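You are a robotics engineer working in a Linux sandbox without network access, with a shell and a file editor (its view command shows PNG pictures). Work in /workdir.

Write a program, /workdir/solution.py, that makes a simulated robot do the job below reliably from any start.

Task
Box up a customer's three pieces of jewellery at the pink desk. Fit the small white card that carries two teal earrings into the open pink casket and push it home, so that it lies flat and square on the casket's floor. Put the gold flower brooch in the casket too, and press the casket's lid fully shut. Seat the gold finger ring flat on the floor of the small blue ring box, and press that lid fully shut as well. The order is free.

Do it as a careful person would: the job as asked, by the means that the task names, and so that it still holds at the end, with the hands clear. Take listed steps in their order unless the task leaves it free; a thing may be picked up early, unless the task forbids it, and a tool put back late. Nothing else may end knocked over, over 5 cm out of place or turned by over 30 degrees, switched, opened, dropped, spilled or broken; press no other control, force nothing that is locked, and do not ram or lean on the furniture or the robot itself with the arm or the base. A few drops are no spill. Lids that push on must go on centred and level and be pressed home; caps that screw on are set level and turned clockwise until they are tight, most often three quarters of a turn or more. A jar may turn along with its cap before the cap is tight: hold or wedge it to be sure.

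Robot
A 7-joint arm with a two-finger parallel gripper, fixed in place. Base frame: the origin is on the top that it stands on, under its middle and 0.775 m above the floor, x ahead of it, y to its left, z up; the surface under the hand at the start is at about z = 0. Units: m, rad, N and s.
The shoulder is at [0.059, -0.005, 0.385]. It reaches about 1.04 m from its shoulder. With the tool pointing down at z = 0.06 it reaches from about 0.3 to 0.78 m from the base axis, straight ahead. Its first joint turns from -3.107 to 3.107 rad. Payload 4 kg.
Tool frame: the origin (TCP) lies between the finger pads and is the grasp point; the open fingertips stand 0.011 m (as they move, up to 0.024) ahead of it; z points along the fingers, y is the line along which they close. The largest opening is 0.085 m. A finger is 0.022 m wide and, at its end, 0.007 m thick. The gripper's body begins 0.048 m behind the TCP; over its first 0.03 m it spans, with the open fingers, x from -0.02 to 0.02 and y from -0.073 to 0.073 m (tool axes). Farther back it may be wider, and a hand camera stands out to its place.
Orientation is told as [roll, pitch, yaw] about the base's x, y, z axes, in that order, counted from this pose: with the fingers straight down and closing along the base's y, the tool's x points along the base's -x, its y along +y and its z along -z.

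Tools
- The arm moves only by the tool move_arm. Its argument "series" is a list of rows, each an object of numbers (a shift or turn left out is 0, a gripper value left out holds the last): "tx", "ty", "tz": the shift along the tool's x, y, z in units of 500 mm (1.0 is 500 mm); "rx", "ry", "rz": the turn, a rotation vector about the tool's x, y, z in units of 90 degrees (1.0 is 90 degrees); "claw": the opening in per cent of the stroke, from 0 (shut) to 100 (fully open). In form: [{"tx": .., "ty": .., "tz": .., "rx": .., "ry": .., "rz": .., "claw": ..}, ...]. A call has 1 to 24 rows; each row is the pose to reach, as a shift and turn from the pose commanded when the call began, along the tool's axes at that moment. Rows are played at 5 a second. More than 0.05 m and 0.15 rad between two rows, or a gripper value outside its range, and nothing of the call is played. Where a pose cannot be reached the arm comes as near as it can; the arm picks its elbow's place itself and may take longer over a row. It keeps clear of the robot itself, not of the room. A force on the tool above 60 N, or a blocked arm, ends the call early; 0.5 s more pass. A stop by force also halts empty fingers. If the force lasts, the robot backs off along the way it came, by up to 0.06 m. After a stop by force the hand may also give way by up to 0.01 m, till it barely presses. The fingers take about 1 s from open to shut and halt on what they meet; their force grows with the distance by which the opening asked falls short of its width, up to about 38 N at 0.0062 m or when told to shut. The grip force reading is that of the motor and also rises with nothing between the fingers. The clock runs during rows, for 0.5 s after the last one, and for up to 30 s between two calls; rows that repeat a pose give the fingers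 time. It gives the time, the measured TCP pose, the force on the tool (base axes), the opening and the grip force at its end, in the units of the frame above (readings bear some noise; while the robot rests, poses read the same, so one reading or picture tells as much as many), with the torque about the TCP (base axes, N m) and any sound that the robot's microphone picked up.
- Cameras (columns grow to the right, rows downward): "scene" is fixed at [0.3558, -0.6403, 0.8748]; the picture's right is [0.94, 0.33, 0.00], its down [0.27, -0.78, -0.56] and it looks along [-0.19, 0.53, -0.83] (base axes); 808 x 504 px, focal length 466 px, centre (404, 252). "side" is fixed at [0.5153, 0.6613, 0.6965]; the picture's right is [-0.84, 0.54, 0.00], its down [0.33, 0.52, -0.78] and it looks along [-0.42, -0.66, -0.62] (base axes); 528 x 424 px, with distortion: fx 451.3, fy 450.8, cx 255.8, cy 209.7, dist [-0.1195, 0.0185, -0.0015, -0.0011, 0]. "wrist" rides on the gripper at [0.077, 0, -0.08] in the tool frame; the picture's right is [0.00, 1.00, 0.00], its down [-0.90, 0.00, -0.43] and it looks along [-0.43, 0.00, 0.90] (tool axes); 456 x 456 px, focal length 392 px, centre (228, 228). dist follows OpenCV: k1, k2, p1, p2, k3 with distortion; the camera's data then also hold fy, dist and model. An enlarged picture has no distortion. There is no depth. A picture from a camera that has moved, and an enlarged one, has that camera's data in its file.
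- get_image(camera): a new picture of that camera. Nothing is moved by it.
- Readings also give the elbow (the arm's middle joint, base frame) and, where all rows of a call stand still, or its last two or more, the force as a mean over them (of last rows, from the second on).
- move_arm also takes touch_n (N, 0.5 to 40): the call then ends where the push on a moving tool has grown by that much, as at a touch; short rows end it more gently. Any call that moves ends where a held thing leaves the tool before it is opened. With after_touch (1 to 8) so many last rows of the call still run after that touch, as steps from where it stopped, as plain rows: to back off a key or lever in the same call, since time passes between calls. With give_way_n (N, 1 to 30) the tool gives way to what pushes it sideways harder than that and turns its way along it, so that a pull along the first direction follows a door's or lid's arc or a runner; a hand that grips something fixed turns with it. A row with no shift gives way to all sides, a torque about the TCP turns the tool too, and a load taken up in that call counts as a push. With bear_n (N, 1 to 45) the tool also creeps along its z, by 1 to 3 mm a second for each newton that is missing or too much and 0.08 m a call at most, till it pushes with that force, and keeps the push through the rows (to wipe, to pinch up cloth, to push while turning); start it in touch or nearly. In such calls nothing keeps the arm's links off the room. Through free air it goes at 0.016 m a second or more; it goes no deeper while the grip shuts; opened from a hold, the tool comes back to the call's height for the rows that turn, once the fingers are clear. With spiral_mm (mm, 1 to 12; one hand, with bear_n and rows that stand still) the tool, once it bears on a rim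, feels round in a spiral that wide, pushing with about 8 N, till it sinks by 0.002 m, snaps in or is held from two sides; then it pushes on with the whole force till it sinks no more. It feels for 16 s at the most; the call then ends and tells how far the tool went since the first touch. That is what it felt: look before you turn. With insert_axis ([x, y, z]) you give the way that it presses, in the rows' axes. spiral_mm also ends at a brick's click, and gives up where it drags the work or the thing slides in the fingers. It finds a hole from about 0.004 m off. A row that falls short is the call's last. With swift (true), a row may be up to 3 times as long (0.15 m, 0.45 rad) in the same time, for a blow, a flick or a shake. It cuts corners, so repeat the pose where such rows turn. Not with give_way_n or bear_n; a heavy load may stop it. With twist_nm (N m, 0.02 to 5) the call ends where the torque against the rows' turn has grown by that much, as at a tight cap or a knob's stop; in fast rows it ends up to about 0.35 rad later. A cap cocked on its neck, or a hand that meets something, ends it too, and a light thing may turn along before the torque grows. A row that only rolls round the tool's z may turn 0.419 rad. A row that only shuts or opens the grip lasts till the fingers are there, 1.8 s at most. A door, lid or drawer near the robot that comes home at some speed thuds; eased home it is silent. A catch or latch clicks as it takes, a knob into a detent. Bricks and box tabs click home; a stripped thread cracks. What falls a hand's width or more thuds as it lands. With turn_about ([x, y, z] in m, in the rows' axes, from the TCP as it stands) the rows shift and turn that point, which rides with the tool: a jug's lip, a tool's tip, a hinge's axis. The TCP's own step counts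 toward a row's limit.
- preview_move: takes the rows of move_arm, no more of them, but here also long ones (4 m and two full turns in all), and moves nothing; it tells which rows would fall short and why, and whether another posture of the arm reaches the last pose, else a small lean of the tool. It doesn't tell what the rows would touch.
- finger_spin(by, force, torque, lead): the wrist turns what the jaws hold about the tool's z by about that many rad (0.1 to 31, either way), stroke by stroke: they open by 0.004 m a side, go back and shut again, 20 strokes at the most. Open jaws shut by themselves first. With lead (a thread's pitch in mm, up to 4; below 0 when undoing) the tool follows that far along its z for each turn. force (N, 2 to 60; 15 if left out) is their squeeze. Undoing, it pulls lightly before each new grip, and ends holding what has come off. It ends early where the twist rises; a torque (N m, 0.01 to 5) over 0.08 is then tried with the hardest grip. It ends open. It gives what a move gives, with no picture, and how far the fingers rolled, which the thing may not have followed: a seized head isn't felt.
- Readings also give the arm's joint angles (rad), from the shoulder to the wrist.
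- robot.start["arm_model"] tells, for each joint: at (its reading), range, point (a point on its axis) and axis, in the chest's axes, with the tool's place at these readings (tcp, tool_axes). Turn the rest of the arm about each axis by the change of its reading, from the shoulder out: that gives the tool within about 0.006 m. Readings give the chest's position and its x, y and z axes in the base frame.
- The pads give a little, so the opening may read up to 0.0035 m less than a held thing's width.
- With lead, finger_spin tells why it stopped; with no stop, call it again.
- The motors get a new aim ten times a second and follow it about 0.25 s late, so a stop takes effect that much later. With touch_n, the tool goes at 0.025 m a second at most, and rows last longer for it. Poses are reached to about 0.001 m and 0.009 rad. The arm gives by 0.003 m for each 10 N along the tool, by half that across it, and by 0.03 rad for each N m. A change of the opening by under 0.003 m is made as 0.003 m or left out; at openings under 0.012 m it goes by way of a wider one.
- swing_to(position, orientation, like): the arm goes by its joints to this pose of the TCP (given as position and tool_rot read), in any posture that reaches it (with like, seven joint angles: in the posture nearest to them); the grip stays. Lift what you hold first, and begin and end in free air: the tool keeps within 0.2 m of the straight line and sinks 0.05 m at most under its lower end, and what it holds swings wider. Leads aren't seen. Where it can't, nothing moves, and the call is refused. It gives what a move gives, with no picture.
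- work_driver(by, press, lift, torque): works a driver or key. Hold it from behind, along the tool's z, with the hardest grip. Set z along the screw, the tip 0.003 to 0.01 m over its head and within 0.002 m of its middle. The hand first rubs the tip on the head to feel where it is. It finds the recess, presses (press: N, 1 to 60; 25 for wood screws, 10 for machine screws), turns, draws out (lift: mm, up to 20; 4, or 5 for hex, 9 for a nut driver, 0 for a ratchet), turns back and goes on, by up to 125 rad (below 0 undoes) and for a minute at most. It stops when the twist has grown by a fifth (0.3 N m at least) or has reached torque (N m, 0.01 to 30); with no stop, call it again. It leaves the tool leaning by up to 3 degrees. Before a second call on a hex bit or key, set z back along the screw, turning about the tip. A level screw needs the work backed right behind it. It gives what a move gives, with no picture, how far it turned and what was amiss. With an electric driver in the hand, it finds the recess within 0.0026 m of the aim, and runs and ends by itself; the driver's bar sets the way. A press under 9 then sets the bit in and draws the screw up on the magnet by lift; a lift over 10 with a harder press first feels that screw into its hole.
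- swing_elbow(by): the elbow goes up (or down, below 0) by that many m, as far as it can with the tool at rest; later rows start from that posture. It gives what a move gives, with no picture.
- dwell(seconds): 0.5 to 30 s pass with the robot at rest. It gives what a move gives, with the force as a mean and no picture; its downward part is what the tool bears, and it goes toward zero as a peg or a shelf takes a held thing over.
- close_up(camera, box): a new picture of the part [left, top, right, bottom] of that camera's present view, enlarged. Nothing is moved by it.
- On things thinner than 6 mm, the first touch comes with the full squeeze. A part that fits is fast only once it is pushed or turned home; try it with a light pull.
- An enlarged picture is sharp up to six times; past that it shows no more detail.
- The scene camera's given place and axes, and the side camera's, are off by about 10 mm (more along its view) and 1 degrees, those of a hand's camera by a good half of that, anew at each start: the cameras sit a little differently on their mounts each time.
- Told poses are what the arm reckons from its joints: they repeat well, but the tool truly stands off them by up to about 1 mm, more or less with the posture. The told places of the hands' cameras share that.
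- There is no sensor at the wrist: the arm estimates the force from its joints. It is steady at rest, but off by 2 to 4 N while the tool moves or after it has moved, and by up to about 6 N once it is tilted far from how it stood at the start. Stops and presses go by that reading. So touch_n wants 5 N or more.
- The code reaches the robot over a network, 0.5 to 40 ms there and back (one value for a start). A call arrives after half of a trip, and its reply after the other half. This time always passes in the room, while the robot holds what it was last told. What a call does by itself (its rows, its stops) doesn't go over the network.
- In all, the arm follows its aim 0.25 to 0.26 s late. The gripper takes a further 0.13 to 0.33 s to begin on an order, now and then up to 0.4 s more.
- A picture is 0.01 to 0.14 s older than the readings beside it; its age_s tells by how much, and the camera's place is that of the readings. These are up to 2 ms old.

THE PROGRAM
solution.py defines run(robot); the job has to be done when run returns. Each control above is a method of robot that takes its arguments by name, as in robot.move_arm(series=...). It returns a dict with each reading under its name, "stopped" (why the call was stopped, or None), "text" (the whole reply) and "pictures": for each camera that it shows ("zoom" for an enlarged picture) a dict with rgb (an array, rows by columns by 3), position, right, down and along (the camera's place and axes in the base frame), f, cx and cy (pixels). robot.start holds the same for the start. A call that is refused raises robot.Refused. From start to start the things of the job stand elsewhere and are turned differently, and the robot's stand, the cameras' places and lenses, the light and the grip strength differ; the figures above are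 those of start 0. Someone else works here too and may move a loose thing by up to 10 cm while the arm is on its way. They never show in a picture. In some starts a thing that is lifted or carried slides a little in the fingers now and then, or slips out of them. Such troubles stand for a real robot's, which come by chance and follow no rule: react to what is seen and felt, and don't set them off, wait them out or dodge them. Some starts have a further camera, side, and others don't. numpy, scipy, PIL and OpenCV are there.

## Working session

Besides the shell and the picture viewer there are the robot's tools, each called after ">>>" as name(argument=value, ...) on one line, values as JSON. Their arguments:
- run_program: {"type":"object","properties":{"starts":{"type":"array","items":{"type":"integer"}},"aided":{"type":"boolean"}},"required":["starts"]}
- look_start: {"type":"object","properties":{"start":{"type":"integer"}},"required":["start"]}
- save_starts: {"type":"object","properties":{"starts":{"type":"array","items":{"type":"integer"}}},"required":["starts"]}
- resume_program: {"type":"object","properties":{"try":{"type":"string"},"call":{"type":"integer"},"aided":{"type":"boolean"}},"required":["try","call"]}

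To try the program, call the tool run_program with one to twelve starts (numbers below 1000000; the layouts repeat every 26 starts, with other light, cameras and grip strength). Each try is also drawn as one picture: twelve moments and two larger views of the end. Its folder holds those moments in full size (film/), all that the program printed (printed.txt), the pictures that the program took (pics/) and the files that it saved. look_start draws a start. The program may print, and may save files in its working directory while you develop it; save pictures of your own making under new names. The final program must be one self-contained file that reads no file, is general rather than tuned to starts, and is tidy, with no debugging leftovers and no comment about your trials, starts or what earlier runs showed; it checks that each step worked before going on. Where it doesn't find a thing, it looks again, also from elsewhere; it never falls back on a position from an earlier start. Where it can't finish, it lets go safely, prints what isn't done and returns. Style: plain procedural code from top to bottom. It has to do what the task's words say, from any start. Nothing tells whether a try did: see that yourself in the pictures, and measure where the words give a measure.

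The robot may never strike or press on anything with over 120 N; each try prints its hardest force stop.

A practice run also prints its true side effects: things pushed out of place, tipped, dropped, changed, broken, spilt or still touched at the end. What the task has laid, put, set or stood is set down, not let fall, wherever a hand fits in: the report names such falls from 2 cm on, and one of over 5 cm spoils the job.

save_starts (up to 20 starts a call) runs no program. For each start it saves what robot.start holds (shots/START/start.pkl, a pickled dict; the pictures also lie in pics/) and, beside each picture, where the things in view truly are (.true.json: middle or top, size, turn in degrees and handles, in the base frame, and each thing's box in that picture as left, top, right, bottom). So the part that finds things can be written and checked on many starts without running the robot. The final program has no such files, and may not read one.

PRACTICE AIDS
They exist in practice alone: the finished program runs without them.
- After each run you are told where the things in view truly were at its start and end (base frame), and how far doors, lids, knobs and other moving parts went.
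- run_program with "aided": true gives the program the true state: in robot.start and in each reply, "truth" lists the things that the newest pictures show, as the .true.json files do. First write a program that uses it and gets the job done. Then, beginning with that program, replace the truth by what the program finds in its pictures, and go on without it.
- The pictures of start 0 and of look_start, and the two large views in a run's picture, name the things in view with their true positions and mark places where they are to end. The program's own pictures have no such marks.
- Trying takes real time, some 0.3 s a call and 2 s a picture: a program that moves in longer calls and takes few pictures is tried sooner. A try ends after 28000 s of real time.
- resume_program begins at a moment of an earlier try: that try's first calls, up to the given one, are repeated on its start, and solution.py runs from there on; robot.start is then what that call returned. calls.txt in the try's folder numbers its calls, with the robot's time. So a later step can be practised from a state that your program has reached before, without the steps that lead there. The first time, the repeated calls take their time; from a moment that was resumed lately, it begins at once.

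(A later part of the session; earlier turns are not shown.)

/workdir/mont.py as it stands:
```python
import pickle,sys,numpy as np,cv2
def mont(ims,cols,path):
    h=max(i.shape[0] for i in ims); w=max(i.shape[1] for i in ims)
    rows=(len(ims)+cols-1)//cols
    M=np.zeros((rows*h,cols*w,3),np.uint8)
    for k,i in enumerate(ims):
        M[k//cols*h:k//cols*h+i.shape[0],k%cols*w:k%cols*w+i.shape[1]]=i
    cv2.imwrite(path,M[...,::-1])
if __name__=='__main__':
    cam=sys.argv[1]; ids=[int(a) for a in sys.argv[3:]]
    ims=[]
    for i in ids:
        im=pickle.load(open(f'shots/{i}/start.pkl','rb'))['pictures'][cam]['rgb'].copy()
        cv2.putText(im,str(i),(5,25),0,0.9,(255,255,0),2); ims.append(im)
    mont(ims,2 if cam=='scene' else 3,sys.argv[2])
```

View /workdir/v/a.png

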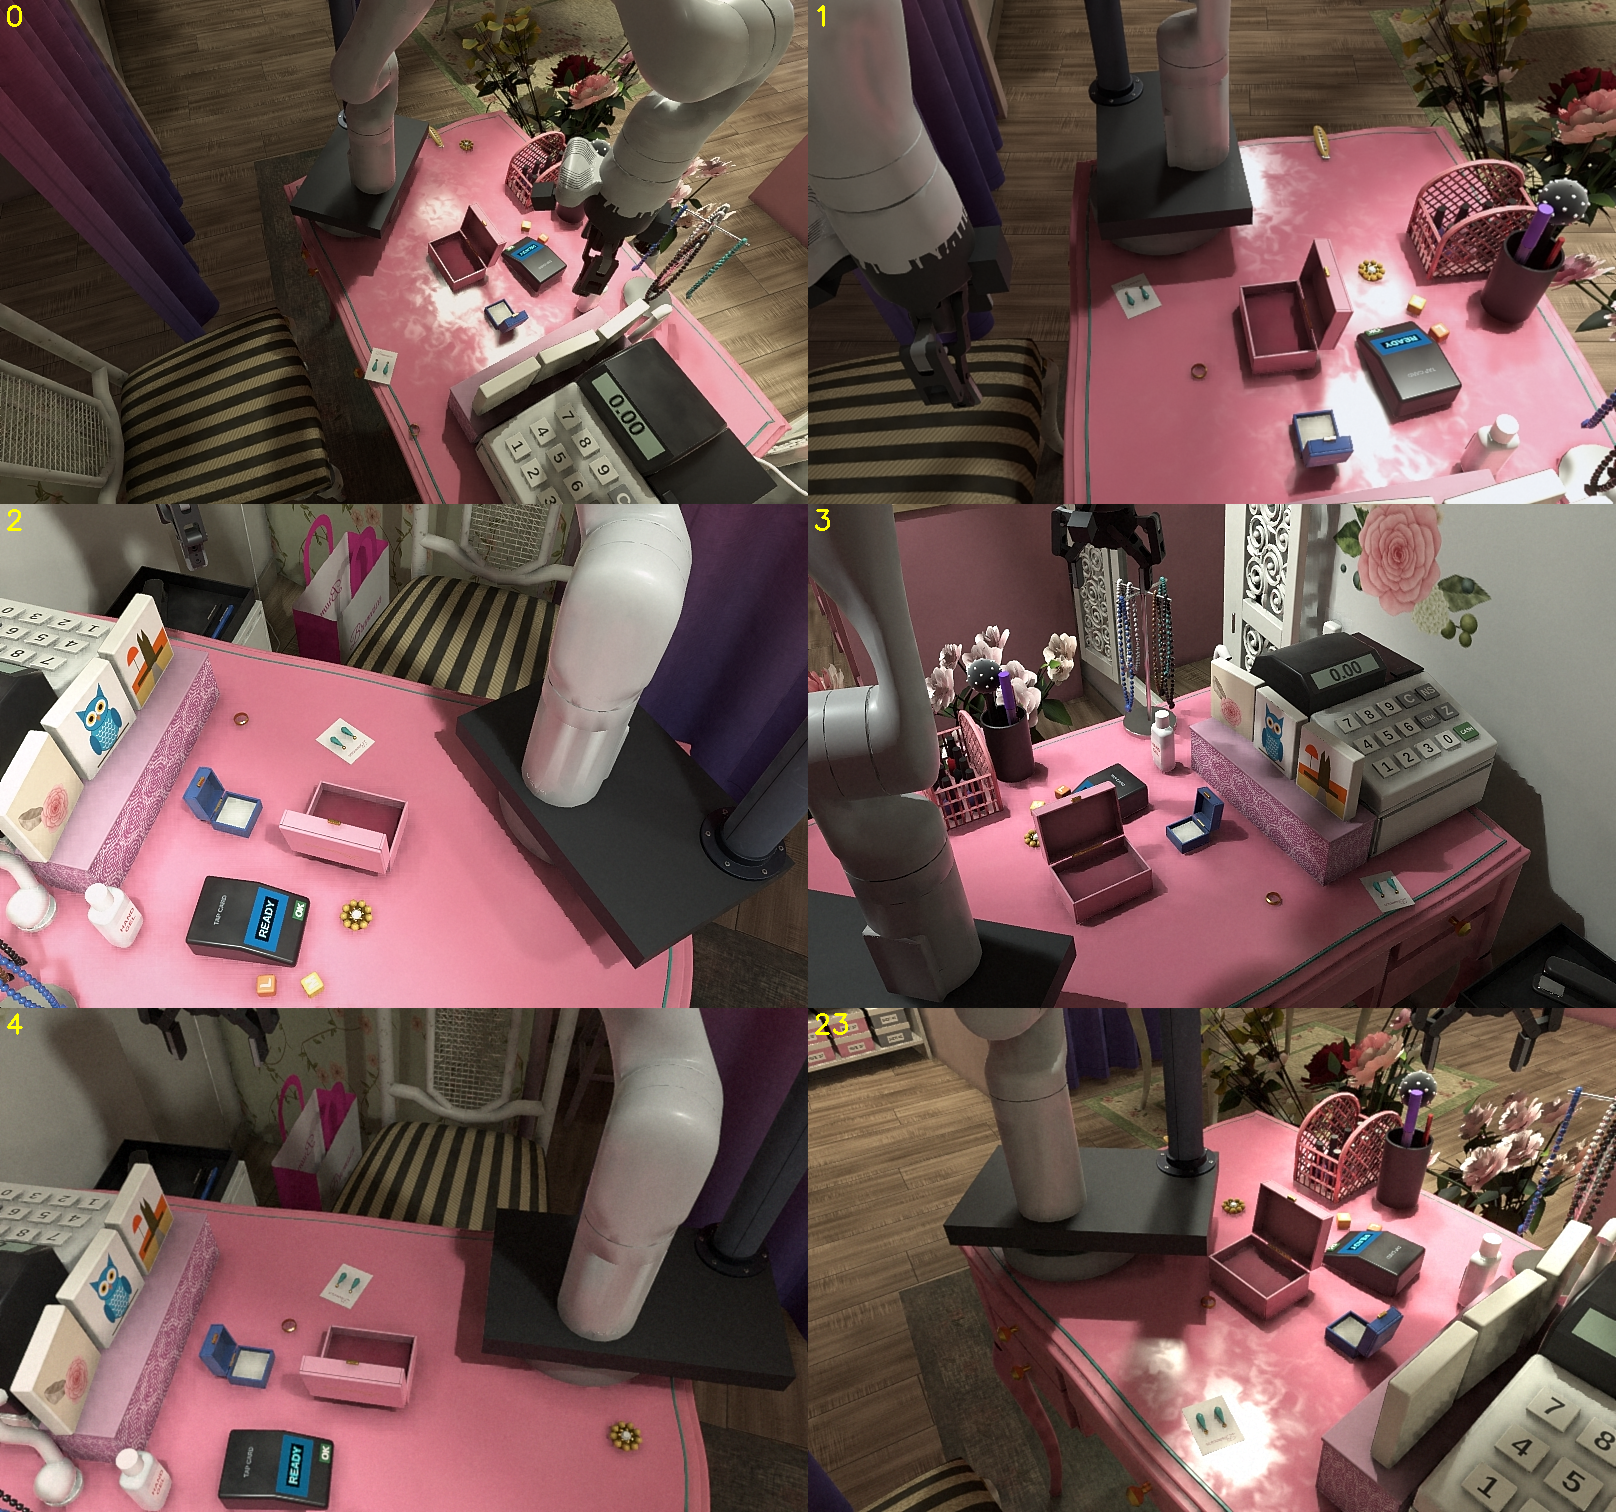

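View /workdir/v/b.png

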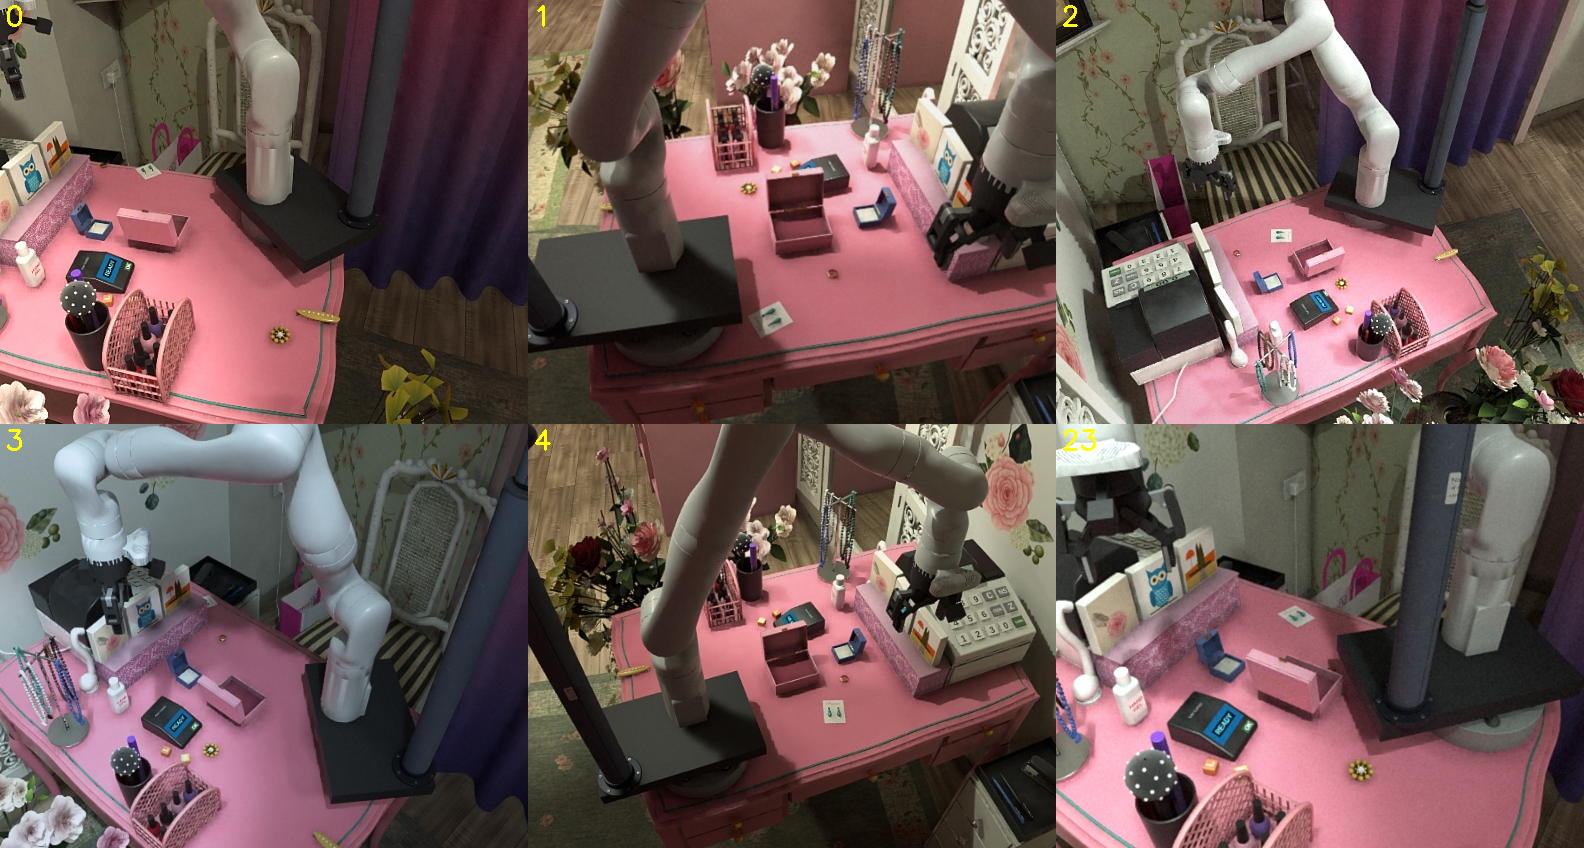

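View /workdir/v/c.png

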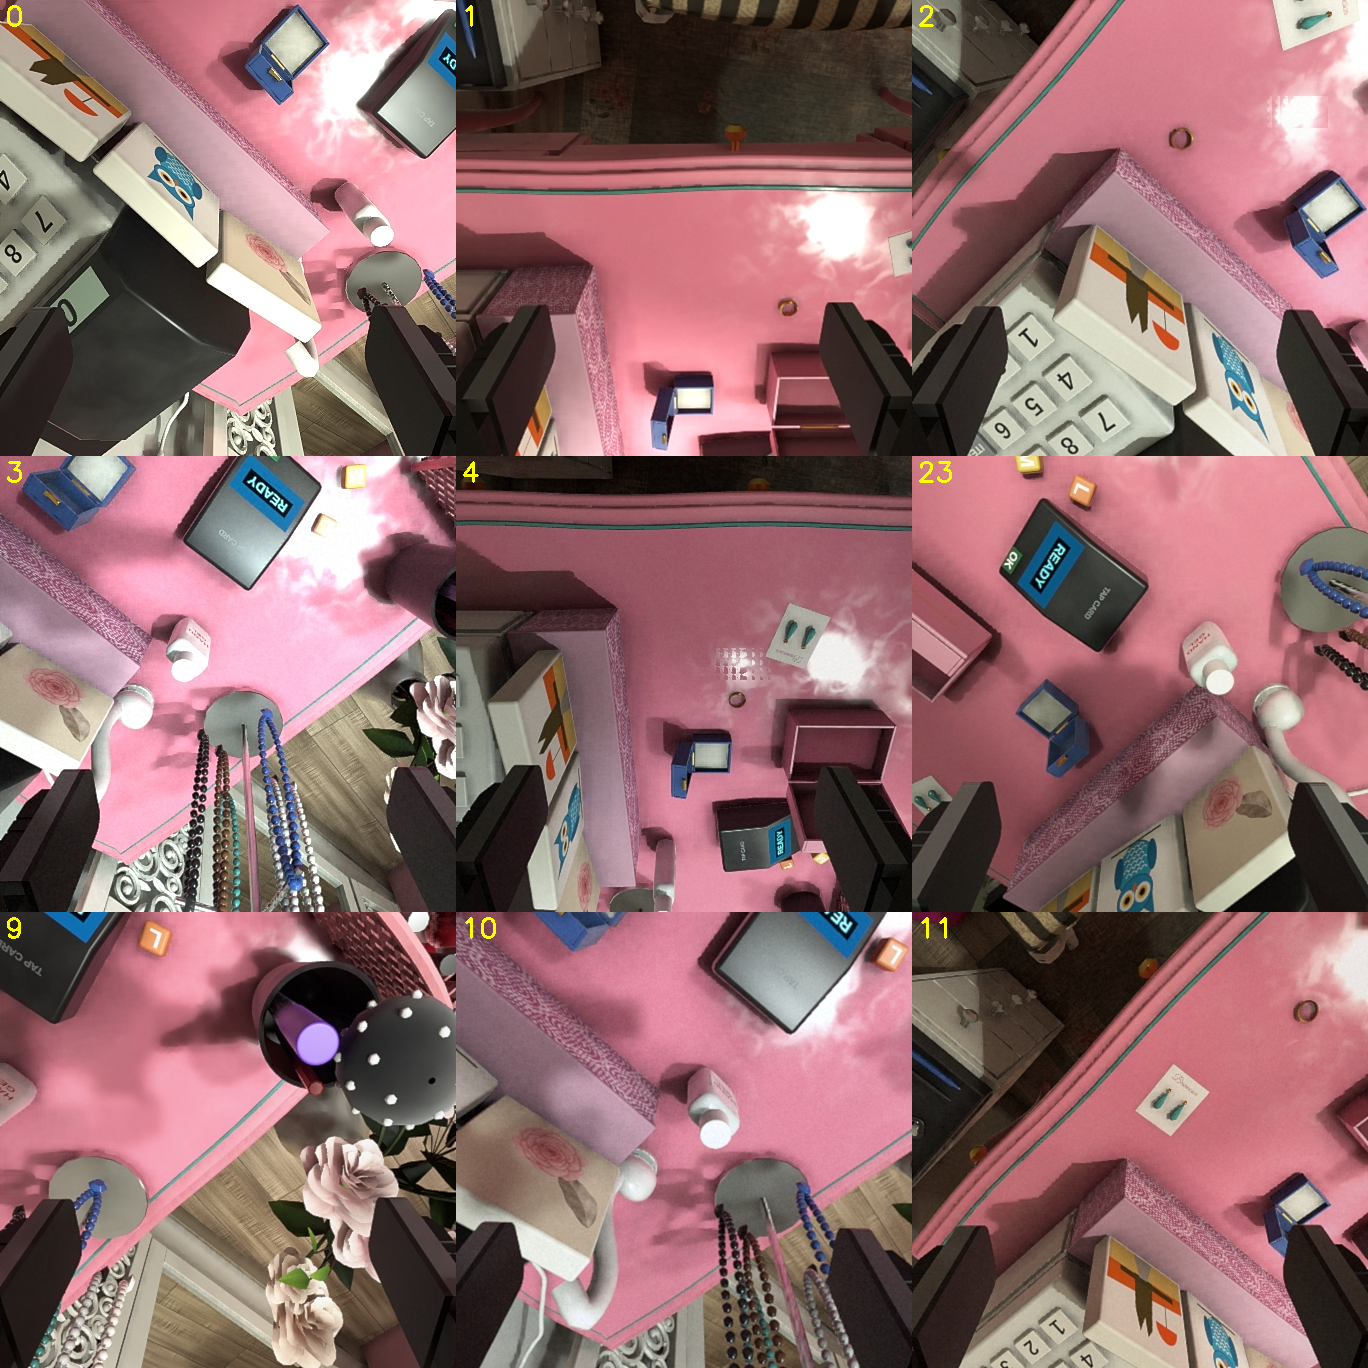

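```bash
cd /workdir; cat > s2.py <<'E'
import pickle, json, glob, os, numpy as np
from scipy.spatial.transform import Rotation as Rot
np.set_printoptions(precision=4, suppress=True, linewidth=200)
names={}
for i in range(40):
    s=pickle.load(open(f'shots/{i}/start.pkl','rb'))
    R=Rot.from_euler('xyz',s['tool_rot']).as_matrix()@np.diag([-1,1,-1.])
    w=s['pictures']['wrist']; sc=s['pictures']['scene']
    if i%3==0: print(i,s['tool_rot'],R.T@(w['position']-s['position']),R.T@w['along'],w['f'],w['rgb'].shape,'dist' in w,'|',sc['position'],sc['f'],sc['rgb'].shape,'dist' in sc,'|',s['arm_model']['point'][0],s['chest position'], s['joint angles'])
    for f in glob.glob(f'shots/{i}/pics/*.true.json'):
        for t in json.load(open(f))['things']:
            if i in (0,2,3,5,8,9,10,11,12,13,14,16): names.setdefault(t['name'],t)
for n,t in names.items():
    if 'key' not in n: print(n,{k:v for k,v in t.items() if k not in('box','name')})
E
python3 s2.py
```

```text
0 [0.0, 0.0, 0.0] [ 0.0765 -0.0006 -0.0795] [-0.4297 -0.0006  0.9029] 391.7 (456, 456, 3) False | [ 0.3558 -0.6403  0.8748] 466.5 (504, 808, 3) False | [0.06, 0.0, -0.1283] [-0.0001, 0.0, 0.3848] [-0.276, 0.487, 0.468, 1.4, -0.22, 1.306, -2.388]
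3 [0.0, 0.0, 0.0] [ 0.0778 -0.0006 -0.0796] [-0.4313  0.0005  0.9022] 391.7 (456, 456, 3) False | [-0.3358 -0.3825  0.7296] 692.4 (504, 808, 3) False | [0.06, 0.0, -0.1283] [0.0, 0.0, 0.3848] [0.445, 0.476, 0.908, 1.583, -0.387, 1.272, -2.618]
6 [0.0, 0.0, 0.002] [ 0.0769 -0.001  -0.0797] [-0.4289 -0.0003  0.9034] 391.7 (456, 456, 3) False | [ 0.6732 -0.5335  1.0187] 692.4 (504, 808, 3) False | [0.06, 0.0, -0.1283] [0.0001, -0.0, 0.3849] [-1.662, 0.443, 0.086, 1.552, -0.04, 1.148, -1.382]
9 [0.0, 0.0, 0.002] [ 0.078  -0.0011 -0.0796] [-0.4313 -0.0017  0.9022] 391.7 (456, 456, 3) False | [ 0.0423 -0.6255  0.8215] 539.1 (504, 808, 3) False | [0.06, 0.0, -0.1283] [0.0, -0.0, 0.3848] [-0.368, 0.749, -0.918, 1.576, 0.639, 1.14, 2.445]
12 [0.0, 0.0, 0.0] [ 0.0761 -0.0002 -0.0795] [-0.4305  0.0011  0.9026] 391.7 (456, 456, 3) False | [0.2864 0.4821 0.6692] 557.0 (504, 808, 3) False | [0.06, 0.0, -0.1283] [0.0, -0.0001, 0.3846] [0.141, 0.616, 0.731, 1.592, -0.447, 1.107, -2.44]
15 [0.0, 0.0, -0.002] [ 0.0765  0.0004 -0.0798] [-0.4296 -0.001   0.903 ] 391.7 (456, 456, 3) False | [-0.3574 -0.0475  0.714 ] 681.8 (504, 808, 3) False | [0.06, 0.0, -0.1283] [0.0002, -0.0, 0.3846] [-1.838, 0.428, 0.103, 1.74, -0.051, 0.976, -1.182]
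18 [-0.002, 0.002, -0.002] [ 0.0774 -0.0007 -0.0796] [-0.4308  0.0011  0.9024] 391.7 (456, 456, 3) False | [-0.0182 -0.7523  0.6793] 669.4 (504, 808, 3) False | [0.06, 0.0, -0.1283] [-0.0, 0.0001, 0.3847] [-0.492, 0.482, 0.286, 1.393, -0.134, 1.288, -2.358]
21 [0.0, 0.0, 0.002] [ 0.077   0.0009 -0.0796] [-0.4316  0.0004  0.9021] 391.7 (456, 456, 3) False | [ 0.3441 -0.488   0.8736] 557.4 (504, 808, 3) False | [0.06, 0.0, -0.1283] [0.0001, 0.0001, 0.3848] [0.375, 0.595, 0.892, 1.522, -0.476, 1.255, -2.557]
24 [0.0, -0.002, -0.002] [ 0.0769 -0.0009 -0.0798] [-0.4311  0.0009  0.9023] 391.7 (456, 456, 3) False | [ 0.2489 -0.5489  0.8101] 618.5 (504, 808, 3) False | [0.06, 0.0, -0.1283] [-0.0002, 0.0, 0.3847] [-0.417, 0.778, -0.986, 1.447, 0.661, 1.269, 2.508]
27 [0.0, 0.0, 0.0] [ 0.0774  0.001  -0.0796] [-0.4302  0.0014  0.9027] 391.7 (456, 456, 3) False | [-0.4355 -0.1597  0.7663] 692.4 (504, 808, 3) False | [0.06, 0.0, -0.1283] [-0.0, -0.0001, 0.385] [-1.796, 0.525, 0.045, 1.511, -0.026, 1.105, -1.295]
30 [0.0, 0.0, -0.002] [ 0.0775 -0.0003 -0.0799] [-0.4297 -0.0006  0.903 ] 391.7 (456, 456, 3) False | [-0.1093 -0.6146  0.734 ] 692.4 (504, 808, 3) False | [0.06, 0.0, -0.1283] [-0.0, -0.0001, 0.3847] [-0.545, 0.609, 0.22, 1.485, -0.143, 1.063, -2.347]
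33 [-0.004, -0.002, 0.0] [ 0.0758  0.0012 -0.0774] [-0.4305  0.0006  0.9026] 391.7 (456, 456, 3) False | [-0.1973 -0.5349  0.794 ] 692.4 (504, 808, 3) False | [0.06, 0.0, -0.1283] [-0.0001, -0.0001, 0.3848] [-1.077, 0.553, 0.103, 1.494, -0.061, 1.094, -1.95]
36 [0.0, 0.0, 0.0] [ 0.0768 -0.001  -0.0794] [-0.4293  0.0006  0.9032] 391.7 (456, 456, 3) False | [0.4083 0.5059 0.7419] 631.1 (504, 808, 3) False | [0.06, 0.0, -0.1283] [0.0001, 0.0, 0.3849] [-1.218, 0.351, 0.045, 1.789, -0.019, 1.002, -1.869]
39 [0.0, 0.0, 0.0] [ 0.0779  0.0003 -0.0796] [-0.4311 -0.0005  0.9023] 391.7 (456, 456, 3) False | [ 0.1809 -0.6139  0.7054] 680.5 (504, 808, 3) False | [0.06, 0.0, -0.1283] [0.0002, -0.0, 0.3849] [0.274, 0.588, 0.869, 1.515, -0.463, 1.255, -2.484]
drop earring card {'centre': [0.207, -0.37, 0.005], 'size': [0.05, 0.065, 0.009], 'yaw': 5.0, 'tilt': 0, 'foot_top_z': [0.0, 0.009]}
pink trinket casket {'top': [0.283, -0.099, 0.024], 'size': [0.105, 0.07], 'yaw': -45.0}
flower brooch {'centre': [0.211, 0.271, 0.005], 'size': [0.04, 0.04, 0.01], 'yaw': 106.0, 'tilt': 0, 'foot_top_z': [0.0, 0.01]}
pink trinket casket lid {'centre': [0.327, -0.055, 0.078], 'handles': [[0.323, -0.059, 0.121]], 'moves': 'turns', 'axis': [-0.71, 0.71, 0.0], 'pivot': [0.311, -0.071, 0.041], 'now': 100.0, 'shut_open': [0.0, 100.0]}
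finger ring {'centre': [0.306, -0.464, 0.003], 'size': [0.021, 0.024, 0.006], 'yaw': -99.0, 'tilt': 0, 'foot_top_z': [0.0, 0.006]}
blue ring box {'top': [0.403, -0.191, 0.012], 'size': [0.038, 0.038], 'yaw': -135.0}
blue ring box lid {'centre': [0.431, -0.219, 0.043], 'handles': [[0.428, -0.215, 0.07]], 'moves': 'turns', 'axis': [0.71, 0.71, 0.0], 'pivot': [0.42, -0.208, 0.021], 'now': 100.0, 'shut_open': [0.0, 100.0]}
owl picture tile {'centre': [0.509, -0.306, 0.14], 'size': [0.102, 0.022, 0.104], 'yaw': -138.0, 'tilt': 0, 'foot_top_z': [0.088, 0.192]}
rose picture tile {'centre': [0.586, -0.229, 0.14], 'size': [0.102, 0.022, 0.104], 'yaw': -127.0, 'tilt': 0, 'foot_top_z': [0.088, 0.192]}
church picture tile {'centre': [0.431, -0.384, 0.14], 'size': [0.102, 0.022, 0.104], 'yaw': -133.0, 'tilt': 0, 'foot_top_z': [0.088, 0.192]}
lace box lid {'centre': [0.492, -0.306, 0.082], 'size': [0.333, 0.089, 0.012], 'yaw': -133.0, 'tilt': 0, 'foot_top_z': [0.076, 0.088]}
wire bead necklace {'centre': [0.643, -0.03, 0.163], 'size': [0.006, 0.019, 0.211], 'yaw': 155.0, 'tilt': 0, 'foot_top_z': [0.058, 0.269]}
marker cap {'centre': [0.497, 0.114, 0.164], 'size': [0.016, 0.016, 0.059], 'yaw': -135.0, 'tilt': 0, 'foot_top_z': [0.135, 0.194]}
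hand gel cap {'centre': [0.569, -0.11, 0.097], 'size': [0.022, 0.022, 0.022], 'yaw': -135.0, 'tilt': 0, 'foot_top_z': [0.086, 0.108]}
pompom pen {'centre': [0.508, 0.153, 0.103], 'size': [0.044, 0.044, 0.197], 'yaw': -135.0, 'tilt': 0, 'foot_top_z': [0.004, 0.201]}
pencil {'centre': [0.527, 0.124, 0.079], 'size': [0.008, 0.008, 0.15], 'yaw': -135.0, 'tilt': 0, 'foot_top_z': [0.004, 0.154]}
marker pen {'centre': [0.497, 0.114, 0.087], 'size': [0.015, 0.015, 0.166], 'yaw': -135.0, 'tilt': 0, 'foot_top_z': [0.004, 0.17]}
pen pot {'centre': [0.506, 0.134, 0.055], 'size': [0.072, 0.072, 0.11], 'yaw': -135.0, 'tilt': 0, 'foot_top_z': [0.0, 0.11]}
hand gel bottle {'centre': [0.569, -0.11, 0.05], 'size': [0.042, 0.028, 0.1], 'yaw': -135.0, 'tilt': 0, 'foot_top_z': [0.0, 0.1]}
swan ornament {'centre': [0.655, -0.186, 0.099], 'size': [0.048, 0.048, 0.198], 'yaw': -135.0, 'tilt': 0, 'foot_top_z': [0.0, 0.198]}
lattice basket {'centre': [0.424, 0.194, 0.061], 'size': [0.154, 0.094, 0.122], 'yaw': -135.0, 'tilt': 0, 'foot_top_z': [0.0, 0.122]}
nail varnish {'centre': [0.425, 0.17, 0.04], 'size': [0.03, 0.03, 0.072], 'yaw': -133.0, 'tilt': 0, 'foot_top_z': [0.004, 0.076]}
```

```bash
cd /workdir; cat > base.py <<'E'
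import time, pickle
import numpy as np, cv2
from scipy.spatial.transform import Rotation as Rot
np.set_printoptions(precision=4, suppress=True, linewidth=200)
R0 = np.diag([-1.0, 1.0, -1.0])
class S: pass
def pose_of(r):
    return np.array(r['position'], float), Rot.from_euler('xyz', r['tool_rot']).as_matrix() @ R0
def rpy(R): return Rot.from_matrix(R @ R0).as_euler('xyz').tolist()
def down(yaw, tilt=0.0, roll=0.0):
    # tilt>0: fingers lean towards the camera side (tool +x)
    return Rot.from_euler('z', yaw).as_matrix() @ R0 @ Rot.from_euler('y', tilt).as_matrix() @ Rot.from_euler('x', roll).as_matrix()
def init(robot):
    S.robot = robot; S.last = robot.start; S.n = 0
def rows_to(p, R, step=0.04, astep=0.13, nmin=1):
    p0, Ra = pose_of(S.last)
    d = Ra.T @ (np.array(p) - p0); rv = Rot.from_matrix(Ra.T @ R).as_rotvec()
    n = max(nmin, int(np.ceil(np.linalg.norm(d) / step)), int(np.ceil(np.linalg.norm(rv) / astep)))
    return [dict(zip(['tx','ty','tz','rx','ry','rz'], np.r_[d * k / n / 0.5, rv * k / n / (np.pi / 2)].tolist())) for k in range(1, n + 1)]
def go(p, R=None, claw=None, step=0.04, astep=0.13, hold=0, **kw):
    if R is None: R = pose_of(S.last)[1]
    while True:
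        rows = rows_to(p, R, step, astep)
        more = len(rows) > 24 - hold
        rows = rows[:24] if more else rows + [dict(rows[-1]) for _ in range(hold)]
        if claw is not None:
            for r in rows: r['claw'] = claw / 0.085 * 100
        t=time.time()
        S.last = S.robot.move_arm(series=rows, **kw)
        if not more or S.last['stopped']: break
    show('go %.1fs'%(time.time()-t)); return S.last
def grip(w, n=1):
    S.last = S.robot.move_arm(series=[{'claw': w / 0.085 * 100}] * n); show('grip'); return S.last
def swing(p, R, like=None):
    kw = {} if like is None else {'like': list(map(float, like))}
    S.last = S.robot.swing_to(position=list(map(float, p)), orientation=rpy(R), **kw); show('swing'); return S.last
def show(tag):
    r = S.last
    print(tag, 't=%.1f' % r['time'], np.array(r['position']), np.array(r['tool_rot']), 'F', np.array(r['ft_force']), 'w', r['gripper_width'], r['grasp_force'], np.array(r['joint angles']), r['stopped'], list(r.get('pictures', {})), r.get('sound',''))
def snap(name, cam='wrist', box=None):
    t=time.time()
    r = S.robot.get_image(camera=cam) if box is None else S.robot.close_up(camera=cam, box=box)
    pic = r['pictures'][cam if box is None else 'zoom']
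    pickle.dump({'pic': dict(pic), 'state': {k: v for k, v in S.last.items() if k != 'pictures'}, 'truth': r.get('truth')}, open(name + '.pkl', 'wb'))
    cv2.imwrite(name + '.png', np.asarray(pic['rgb'])[..., ::-1])
    print('snap',name,'%.1fs'%(time.time()-t))
    return pic
E
cat > e1.py <<'E'
def run(robot):
    init(robot)
    print(robot.start['truth'][0] if isinstance(robot.start['truth'],list) else robot.start['truth'])
    y=np.radians(-45)
    go([0.33,-0.25,0.30],down(y)); print(S.last['text']); print(S.last.keys())
    # card
    go([0.215,-0.378,0.10],down(y)); snap('card1'); snap('card1z',box=[128,128,328,328])
    go([0.207,-0.37,0.04],down(np.radians(5))); snap('card2')
    go([0.207,-0.37,0.12],down(y))
    go([0.306,-0.464,0.12],down(np.radians(45)))
    go([0.306,-0.464,0.05],down(np.radians(45))); snap('ring1'); snap('ring1z',box=[178,210,278,310])
    go([0.306,-0.464,0.2],down(np.radians(45)))
    go([0.403,-0.191,0.2],down(y))
    go([0.403,-0.191,0.10],down(y)); snap('rb1'); snap('rb1z',box=[128,128,328,328])
    go([0.403,-0.191,0.16],down(y))
    go([0.29,-0.10,0.16],down(np.radians(45))); snap('ck1'); snap('ck1z',box=[108,60,348,300])
    snap('sc1','scene',[400,180,560,350])
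    snap('sd1','side',[60,180,200,270])
    go([0.35,0.05,0.25],down(np.radians(45)))
    go([0.211,0.271,0.25],down(np.radians(45)))
    go([0.211,0.271,0.06],down(np.radians(45))); snap('br1'); snap('br1z',box=[148,160,308,320])
E
cat base.py e1.py > solution.py
```

```text
(no output)
```

>>> run_program(starts=[0], aided=true)

```text
start 0: the program ran to its end; ended at 32 s after 27 calls; force stops 0; side effects: none; picture: runs/003_start0/film.png
truly, at the start (base frame, m): drop earring card middle [0.207, -0.37, 0.005], turned 5.0 degrees; pink trinket casket top [0.283, -0.099, 0.024], turned -45.0 degrees; flower brooch middle [0.211, 0.271, 0.005], turned 106.0 degrees; pink trinket casket lid middle [0.327, -0.055, 0.078], turned to 100.0 degrees (shut 0.0, open 100.0); finger ring middle [0.306, -0.464, 0.003], turned -99.0 degrees; blue ring box top [0.403, -0.191, 0.012], turned -135.0 degrees; blue ring box lid middle [0.431, -0.219, 0.043], turned to 100.0 degrees (shut 0.0, open 100.0); owl picture tile middle [0.509, -0.306, 0.14], turned -138.0 degrees; rose picture tile middle [0.586, -0.229, 0.14], turned -127.0 degrees; cash register seven key middle [0.53, -0.403, 0.155], slid to -0.0 (shut 0.0, open 0.003); church picture tile middle [0.431, -0.384, 0.14], turned -133.0 degrees; cash register four key middle [0.5, -0.433, 0.142], slid to -0.0 (shut 0.0, open 0.003); cash register eight key middle [0.559, -0.433, 0.155], slid to -0.0 (shut 0.0, open 0.003); lace box lid middle [0.492, -0.306, 0.082], turned -133.0 degrees; cash register five key middle [0.529, -0.462, 0.142], slid to -0.0 (shut 0.0, open 0.003); cash register one key middle [0.47, -0.463, 0.129], slid to -0.0 (shut 0.0, open 0.003)
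truly, at the end (base frame, m): drop earring card middle [0.207, -0.37, 0.005], turned 5.0 degrees; pink trinket casket top [0.283, -0.099, 0.024], turned -45.0 degrees; flower brooch middle [0.209, 0.261, 0.005], turned 107.0 degrees; pink trinket casket lid middle [0.327, -0.055, 0.078], turned to 100.0 degrees (shut 0.0, open 100.0); finger ring middle [0.306, -0.464, 0.003], turned -99.0 degrees; blue ring box top [0.403, -0.191, 0.012], turned -135.0 degrees; blue ring box lid middle [0.431, -0.219, 0.043], turned to 100.0 degrees (shut 0.0, open 100.0); gold hair clip middle [0.125, 0.274, 0.006], turned -47.0 degrees; nail varnish middle [0.375, 0.17, 0.04], turned -137.0 degrees; nail varnish middle [0.399, 0.194, 0.04], turned -133.0 degrees; nail varnish middle [0.424, 0.219, 0.04], turned -133.0 degrees; lattice basket middle [0.424, 0.194, 0.061], turned -135.0 degrees; nail varnish middle [0.401, 0.146, 0.04], turned -135.0 degrees; nail varnish middle [0.425, 0.17, 0.04], turned -133.0 degrees; nail varnish middle [0.448, 0.243, 0.04], turned -135.0 degrees; nail varnish middle [0.449, 0.193, 0.04], turned -135.0 degrees
truly, parts that move: pink trinket casket lid turns from 0 (shut) to 100 (open) degrees: 100 at the start, 100 to 100 on the way, 100 at the end; blue ring box lid turns from 0 (shut) to 100 (open) degrees: 100 at the start, 100 to 100 on the way, 100 at the end; cash register seven key slides from 0 (shut) to 3 (open) mm: -0 at the start, -0 to -0 on the way, -0 at the end; cash register four key slides from 0 (shut) to 3 (open) mm: -0 at the start, -0 to -0 on the way, -0 at the end; cash register eight key slides from 0 (shut) to 3 (open) mm: -0 at the start, -0 to -0 on the way, -0 at the end; cash register five key slides from 0 (shut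) to 3 (open) mm: -0 at the start, -0 to -0 on the way, -0 at the end; cash register one key slides from 0 (shut) to 3 (open) mm: -0 at the start, -0 to -0 on the way, -0 at the end; pink desk middle drawer slides from 0 (shut) to 220 (open) mm: 0 at the start, 0 to 0 on the way, 0 at the end
est axes: [[1.0, 0.0, 0.0], [0.0, 1.0, 0.0], [0.0, 0.0, 1.0]]
dict_keys(['stopped', 'text', 'time', 'position', 'tool_rot', 'ft_force', 'moment', 'gripper_width', 'grasp_force', 'joint angles', 'elbow', "joints allow a turn about the tool's z of", 'chest position', 'chest axes', 'truth', 'pictures'])
go 1.8s t=4.6 [ 0.2147 -0.3783  0.1005] [-0.002 -0.002 -0.784] F [ 0.8  0.2 -0.4] w 0.0853 0.1 [-0.904  0.759  0.403  2.007 -0.606  0.49  -2.173] None [] 
snap card1 0.7s
snap card1z 0.5s
go 1.4s t=6.6 [ 0.2076 -0.3703  0.0405] [0.    0.002 0.085] F [-0.2  0.4  1.4] w 0.0853 0.1 [-1.11   0.874  0.119  2.028 -0.356  0.26  -1.525] None [] 
snap card2 0.9s
go 1.8s t=9.3 [ 0.2065 -0.3701  0.1189] [-0.002 -0.003 -0.786] F [ 0.6  0.2 -1.1] w 0.0853 0.1 [-0.89   0.707  0.438  2.04  -0.592  0.515 -2.168] None [] 
go 2.3s t=12.6 [ 0.3063 -0.464   0.1198] [0.005 0.002 0.787] F [-0.4  0.5 -0.3] w 0.0853 0.0 [-1.038  0.848  0.075  1.56  -0.079  0.74  -1.208] None [] 
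go 1.1s t=13.5 [ 0.3058 -0.4648  0.0506] [-0.004 -0.003  0.785] F [1.  0.  0.2] w 0.0853 0.1 [-1.051  0.976  0.066  1.571 -0.105  0.597 -1.182] None [] 
snap ring1 0.5s
snap ring1z 0.4s
go 1.0s t=14.8 [ 0.306  -0.463   0.2003] [0.001 0.002 0.785] F [ 0.4 -0.6 -1.4] w 0.0853 0.0 [-1.035  0.714  0.082  1.517 -0.066  0.913 -1.218] None [] 
go 2.2s t=18.1 [ 0.4025 -0.1914  0.1997] [ 0.002 -0.004 -0.785] F [-0.2 -1.5  0. ] w 0.0853 0.1 [-0.077  0.538  0.611  2.005 -0.457  0.733 -2.96 ] None [] 
go 1.6s t=20.0 [ 0.4036 -0.1903  0.1011] [ 0.002  0.002 -0.782] F [ 0.5 -0.8  0.5] w 0.0853 0.0 [-0.14   0.768  0.532  2.059 -0.785  0.525 -2.67 ] None [] 
snap rb1 0.6s
snap rb1z 0.5s
go 0.8s t=21.1 [ 0.4033 -0.1907  0.1596] [-0.004  0.002 -0.789] F [ 0.1 -0.8  0. ] w 0.0853 0.2 [-0.033  0.654  0.682  2.035 -0.653  0.681 -2.787] None [] 
go 2.2s t=24.2 [ 0.2899 -0.1009  0.1599] [ 0.    -0.003  0.789] F [ 0.  -0.5  0. ] w 0.0853 0.0 [-0.269  0.403  0.195  2.468 -0.281  0.286 -1.632] None [] 
snap ck1 0.9s
snap ck1z 0.6s
snap sc1 0.8s
snap sd1 0.6s
go 1.3s t=26.0 [0.3505 0.0501 0.2503] [-0.002 -0.002  0.787] F [ 1.  -0.9 -0.2] w 0.0853 0.0 [ 0.454  0.209  0.337  2.224 -0.105  0.721 -2.4  ] None [] 
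go 3.1s t=30.4 [0.2117 0.2715 0.2496] [-0.001  0.005  0.778] F [ 1.5 -1.6 -0.8] w 0.0853 0.1 [ 2.091  0.747  1.621  2.194 -0.829  1.162 -2.402] None [] 
go 1.6s t=32.0 [0.2117 0.2712 0.0603] [0.005 0.    0.789] F [-1.2 -0.7  0.2] w 0.0853 0.1 [ 1.784  1.119  1.094  2.342 -1.541  0.932 -1.915] None [] 
snap br1 0.5s
snap br1z 0.5s
```

```bash
cd /workdir; ls runs/003_start0 runs/003_start0/pics; head -c 1500 runs/003_start0/printed.txt; cat > mm.py <<'E'
import sys,cv2,numpy as np
from mont import mont
out=sys.argv[1]; cols=int(sys.argv[2]); 
ims=[]
for f in sys.argv[3:]:
    im=cv2.imread(f)[...,::-1].copy()
    cv2.putText(im,f.split('/')[-1][:-4],(5,20),0,0.6,(255,255,0),2); ims.append(im)
print([i.shape for i in ims])
mont(ims,cols,out)
E
d=runs/003_start0; python3 mm.py v/a.png 2 $d/card1z.png $d/ring1z.png $d/rb1z.png $d/ck1z.png;  python3 mm.py v/b.png 2 $d/sc1.png $d/sd1.png $d/br1z.png $d/card2.png
```

```text
runs/003_start0:
br1.pkl
br1.png
br1z.pkl
br1z.png
calls.txt
card1.pkl
card1.png
card1z.pkl
card1z.png
card2.pkl
card2.png
ck1.pkl
ck1.png
ck1z.pkl
ck1z.png
film
film.png
pics
printed.txt
rb1.pkl
rb1.png
rb1z.pkl
rb1z.png
ring1.pkl
ring1.png
ring1z.pkl
ring1z.png
sc1.pkl
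sc1.png
sd1.pkl
sd1.png
solution.py

runs/003_start0/pics:
000_scene.json
000_scene.png
000_side.json
000_side.png
000_wrist.json
000_wrist.png
003_wrist.json
003_wrist.png
004_zoom.json
004_zoom.png
007_wrist.json
007_wrist.png
012_wrist.json
012_wrist.png
013_zoom.json
013_zoom.png
018_wrist.json
018_wrist.png
019_zoom.json
019_zoom.png
023_wrist.json
023_wrist.png
024_zoom.json
024_zoom.png
025_zoom.json
025_zoom.png
026_zoom.json
026_zoom.png
031_wrist.json
031_wrist.png
032_zoom.json
032_zoom.png
{'name': 'drop earring card', 'centre': [0.207, -0.37, 0.005], 'size': [0.05, 0.065, 0.009], 'yaw': 5.0, 'tilt': 0, 'foot_top_z': [0.0, 0.009]}
go 1.6s t=1.9 [ 0.3295 -0.2501  0.3003] [ 0.005  0.001 -0.785] F [ 1.3  0.5 -0.5] w 0.0853 0.0 [-0.206  0.304  0.702  1.934 -0.239  0.988 -2.909] None [] 
time: 1.9
position: [0.3295, -0.2501, 0.3003]
tool_rot: [0.005, 0.001, -0.785]
ft_force: [1.3, 0.5, -0.5]
moment: [-0.03, 0.11, 0.08]
gripper_width: 0.0853
grasp_force: 0.0
joint angles: [-0.206, 0.304, 0.702, 1.934, -0.239, 0.988, -2.909]
elbow: [0.186, -0.0331, 0.7849]
joints allow a turn about the tool's z of: [1.222, -6.283]
chest position: [-0.0001, 0.0, 0.3848]
chest axes: [[1.0, 0.0, 0.0], [0.0, 1.0, 0.0], [0.0, 0.0, 1.0]]
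dict_keys(['stopped', 'text', 'time', 'position', 'tool_rot', 'ft_force', 'moment', 'gripper_width', 'grasp_force', 'joint angles', 'elbow', "joints allow a turn about the tool's z of", 'chest position', 'chest axes', 'truth', 'pictures'])
go 1.8s t=4.6 [ 0.2147 -0.3783  0.1005] [-0.002 -0.002 -0.784] F [ 0.8  0.2 -0.4] w 0.0853 0.1 [-0.904  0.759  0.403  2.007 -0.606  0.49  -2.173] None [] 
snap card1 0.7s
snap card1z 0.5s
go 1.4s t=6.6 [ 0.2076 -0.3703  0.0405] [0.    0.002 0.085] F [-0.2  0.4  1.4] w 0.0853 0.1 [-1.11   0.874  0.119  2.028 -0.356  0.26  -1.525] None [] 
snap card2 0.9s
go 1.8s t=9.3 [ 0.2065 -0.3701  0.1189] [-0.002 -0.003 -0.786] F [ 0.6  0.2 -1.1] w 0.0853 0.1 [-0.89   0.707  0.438  2.04  -0.592  0.515 -2.168] None [] 
go 2.3s t=12.6 [[(456, 456, 3), (456, 456, 3), (456, 456, 3), (456, 456, 3)]
[(504, 808, 3), (425, 528, 3), (456, 456, 3), (456, 456, 3)]
```

View /workdir/v/a.png

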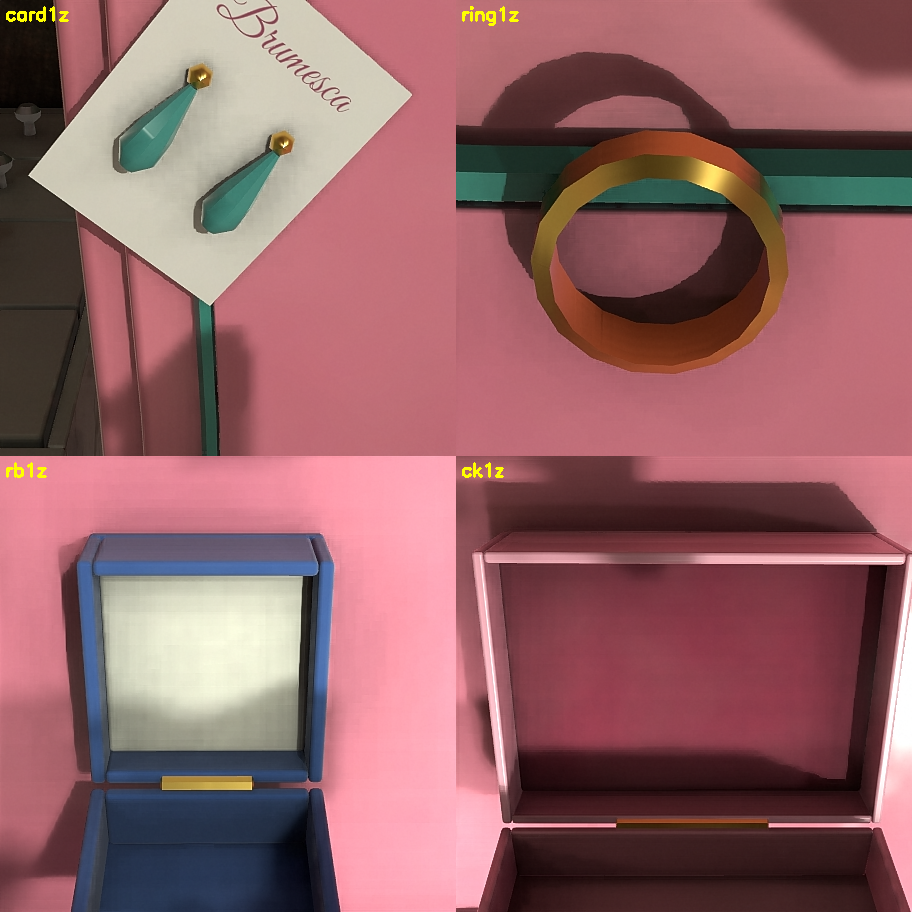

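View /workdir/v/b.png

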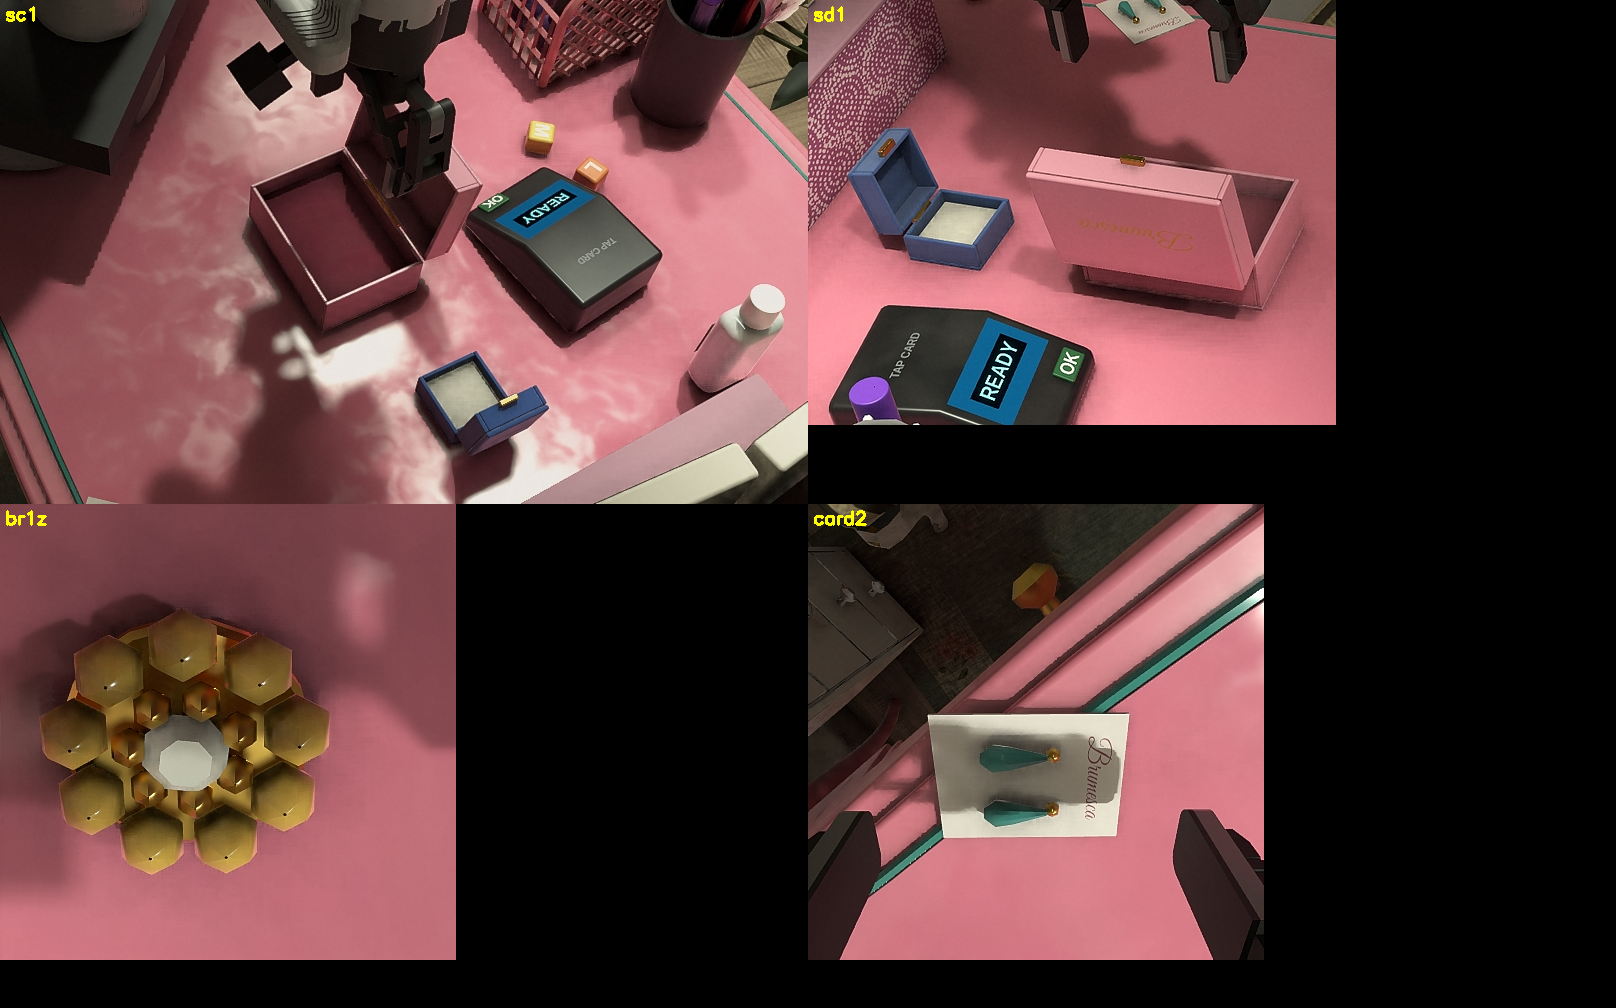

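```bash
cd /workdir; cat >> base.py <<'E'
def touch(zlo, n=5, step=0.001):
    p, R = pose_of(S.last)
    r = go([p[0], p[1], zlo], R, step=step, touch_n=n)
    S.last = S.robot.dwell(seconds=0.5); show('  dwell')
def truth(name):
    for t in S.last['truth']:
        if t['name'] == name: return t
E
cat > e2.py <<'E'
def run(robot):
    init(robot)
    y=np.radians(-45)
    go([0.30,-0.30,0.30],down(y))
    for w in (0.085,0.065,0.045,0.035,0.02,0.0):
        go([0.30,-0.30,0.032],down(y),claw=w,hold=6)
        touch(0.005)
    go([0.30,-0.30,0.05],down(y),claw=0.0)
    snap('closed')
    go([0.40,-0.19,0.12],down(y))
    go([0.403,-0.191,0.05],down(y))
    touch(0.015)
    go([0.403,-0.191,0.17],down(y))
    y=np.radians(45)
    go([0.30,-0.125,0.17],down(y))
    go([0.30,-0.125,0.07],down(y)); snap('inck')
    go([0.30,-0.125,0.055],down(y))
    touch(0.015)
    go([0.30,-0.125,0.17],down(y))
    go([0.207,-0.37,0.10],down(np.radians(95)),claw=0.045)
    snap('c0')
    print(truth('drop earring card'))
    c=np.array([0.207,-0.37])+0.007*np.array([np.sin(np.radians(5)),-np.cos(np.radians(5))])
    go([*c,0.04],down(np.radians(95)),claw=0.045)
    go([*c,0.026],down(np.radians(95)),claw=0.045,step=0.005)
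    snap('c1')
    grip(0.02); snap('c2')
    go([*c,0.06],step=0.01); snap('c3'); print(truth('drop earring card'))
    snap('c4','scene',[340,320,420,400])
E
cat base.py e2.py > solution.py
```

```text
(no output)
```

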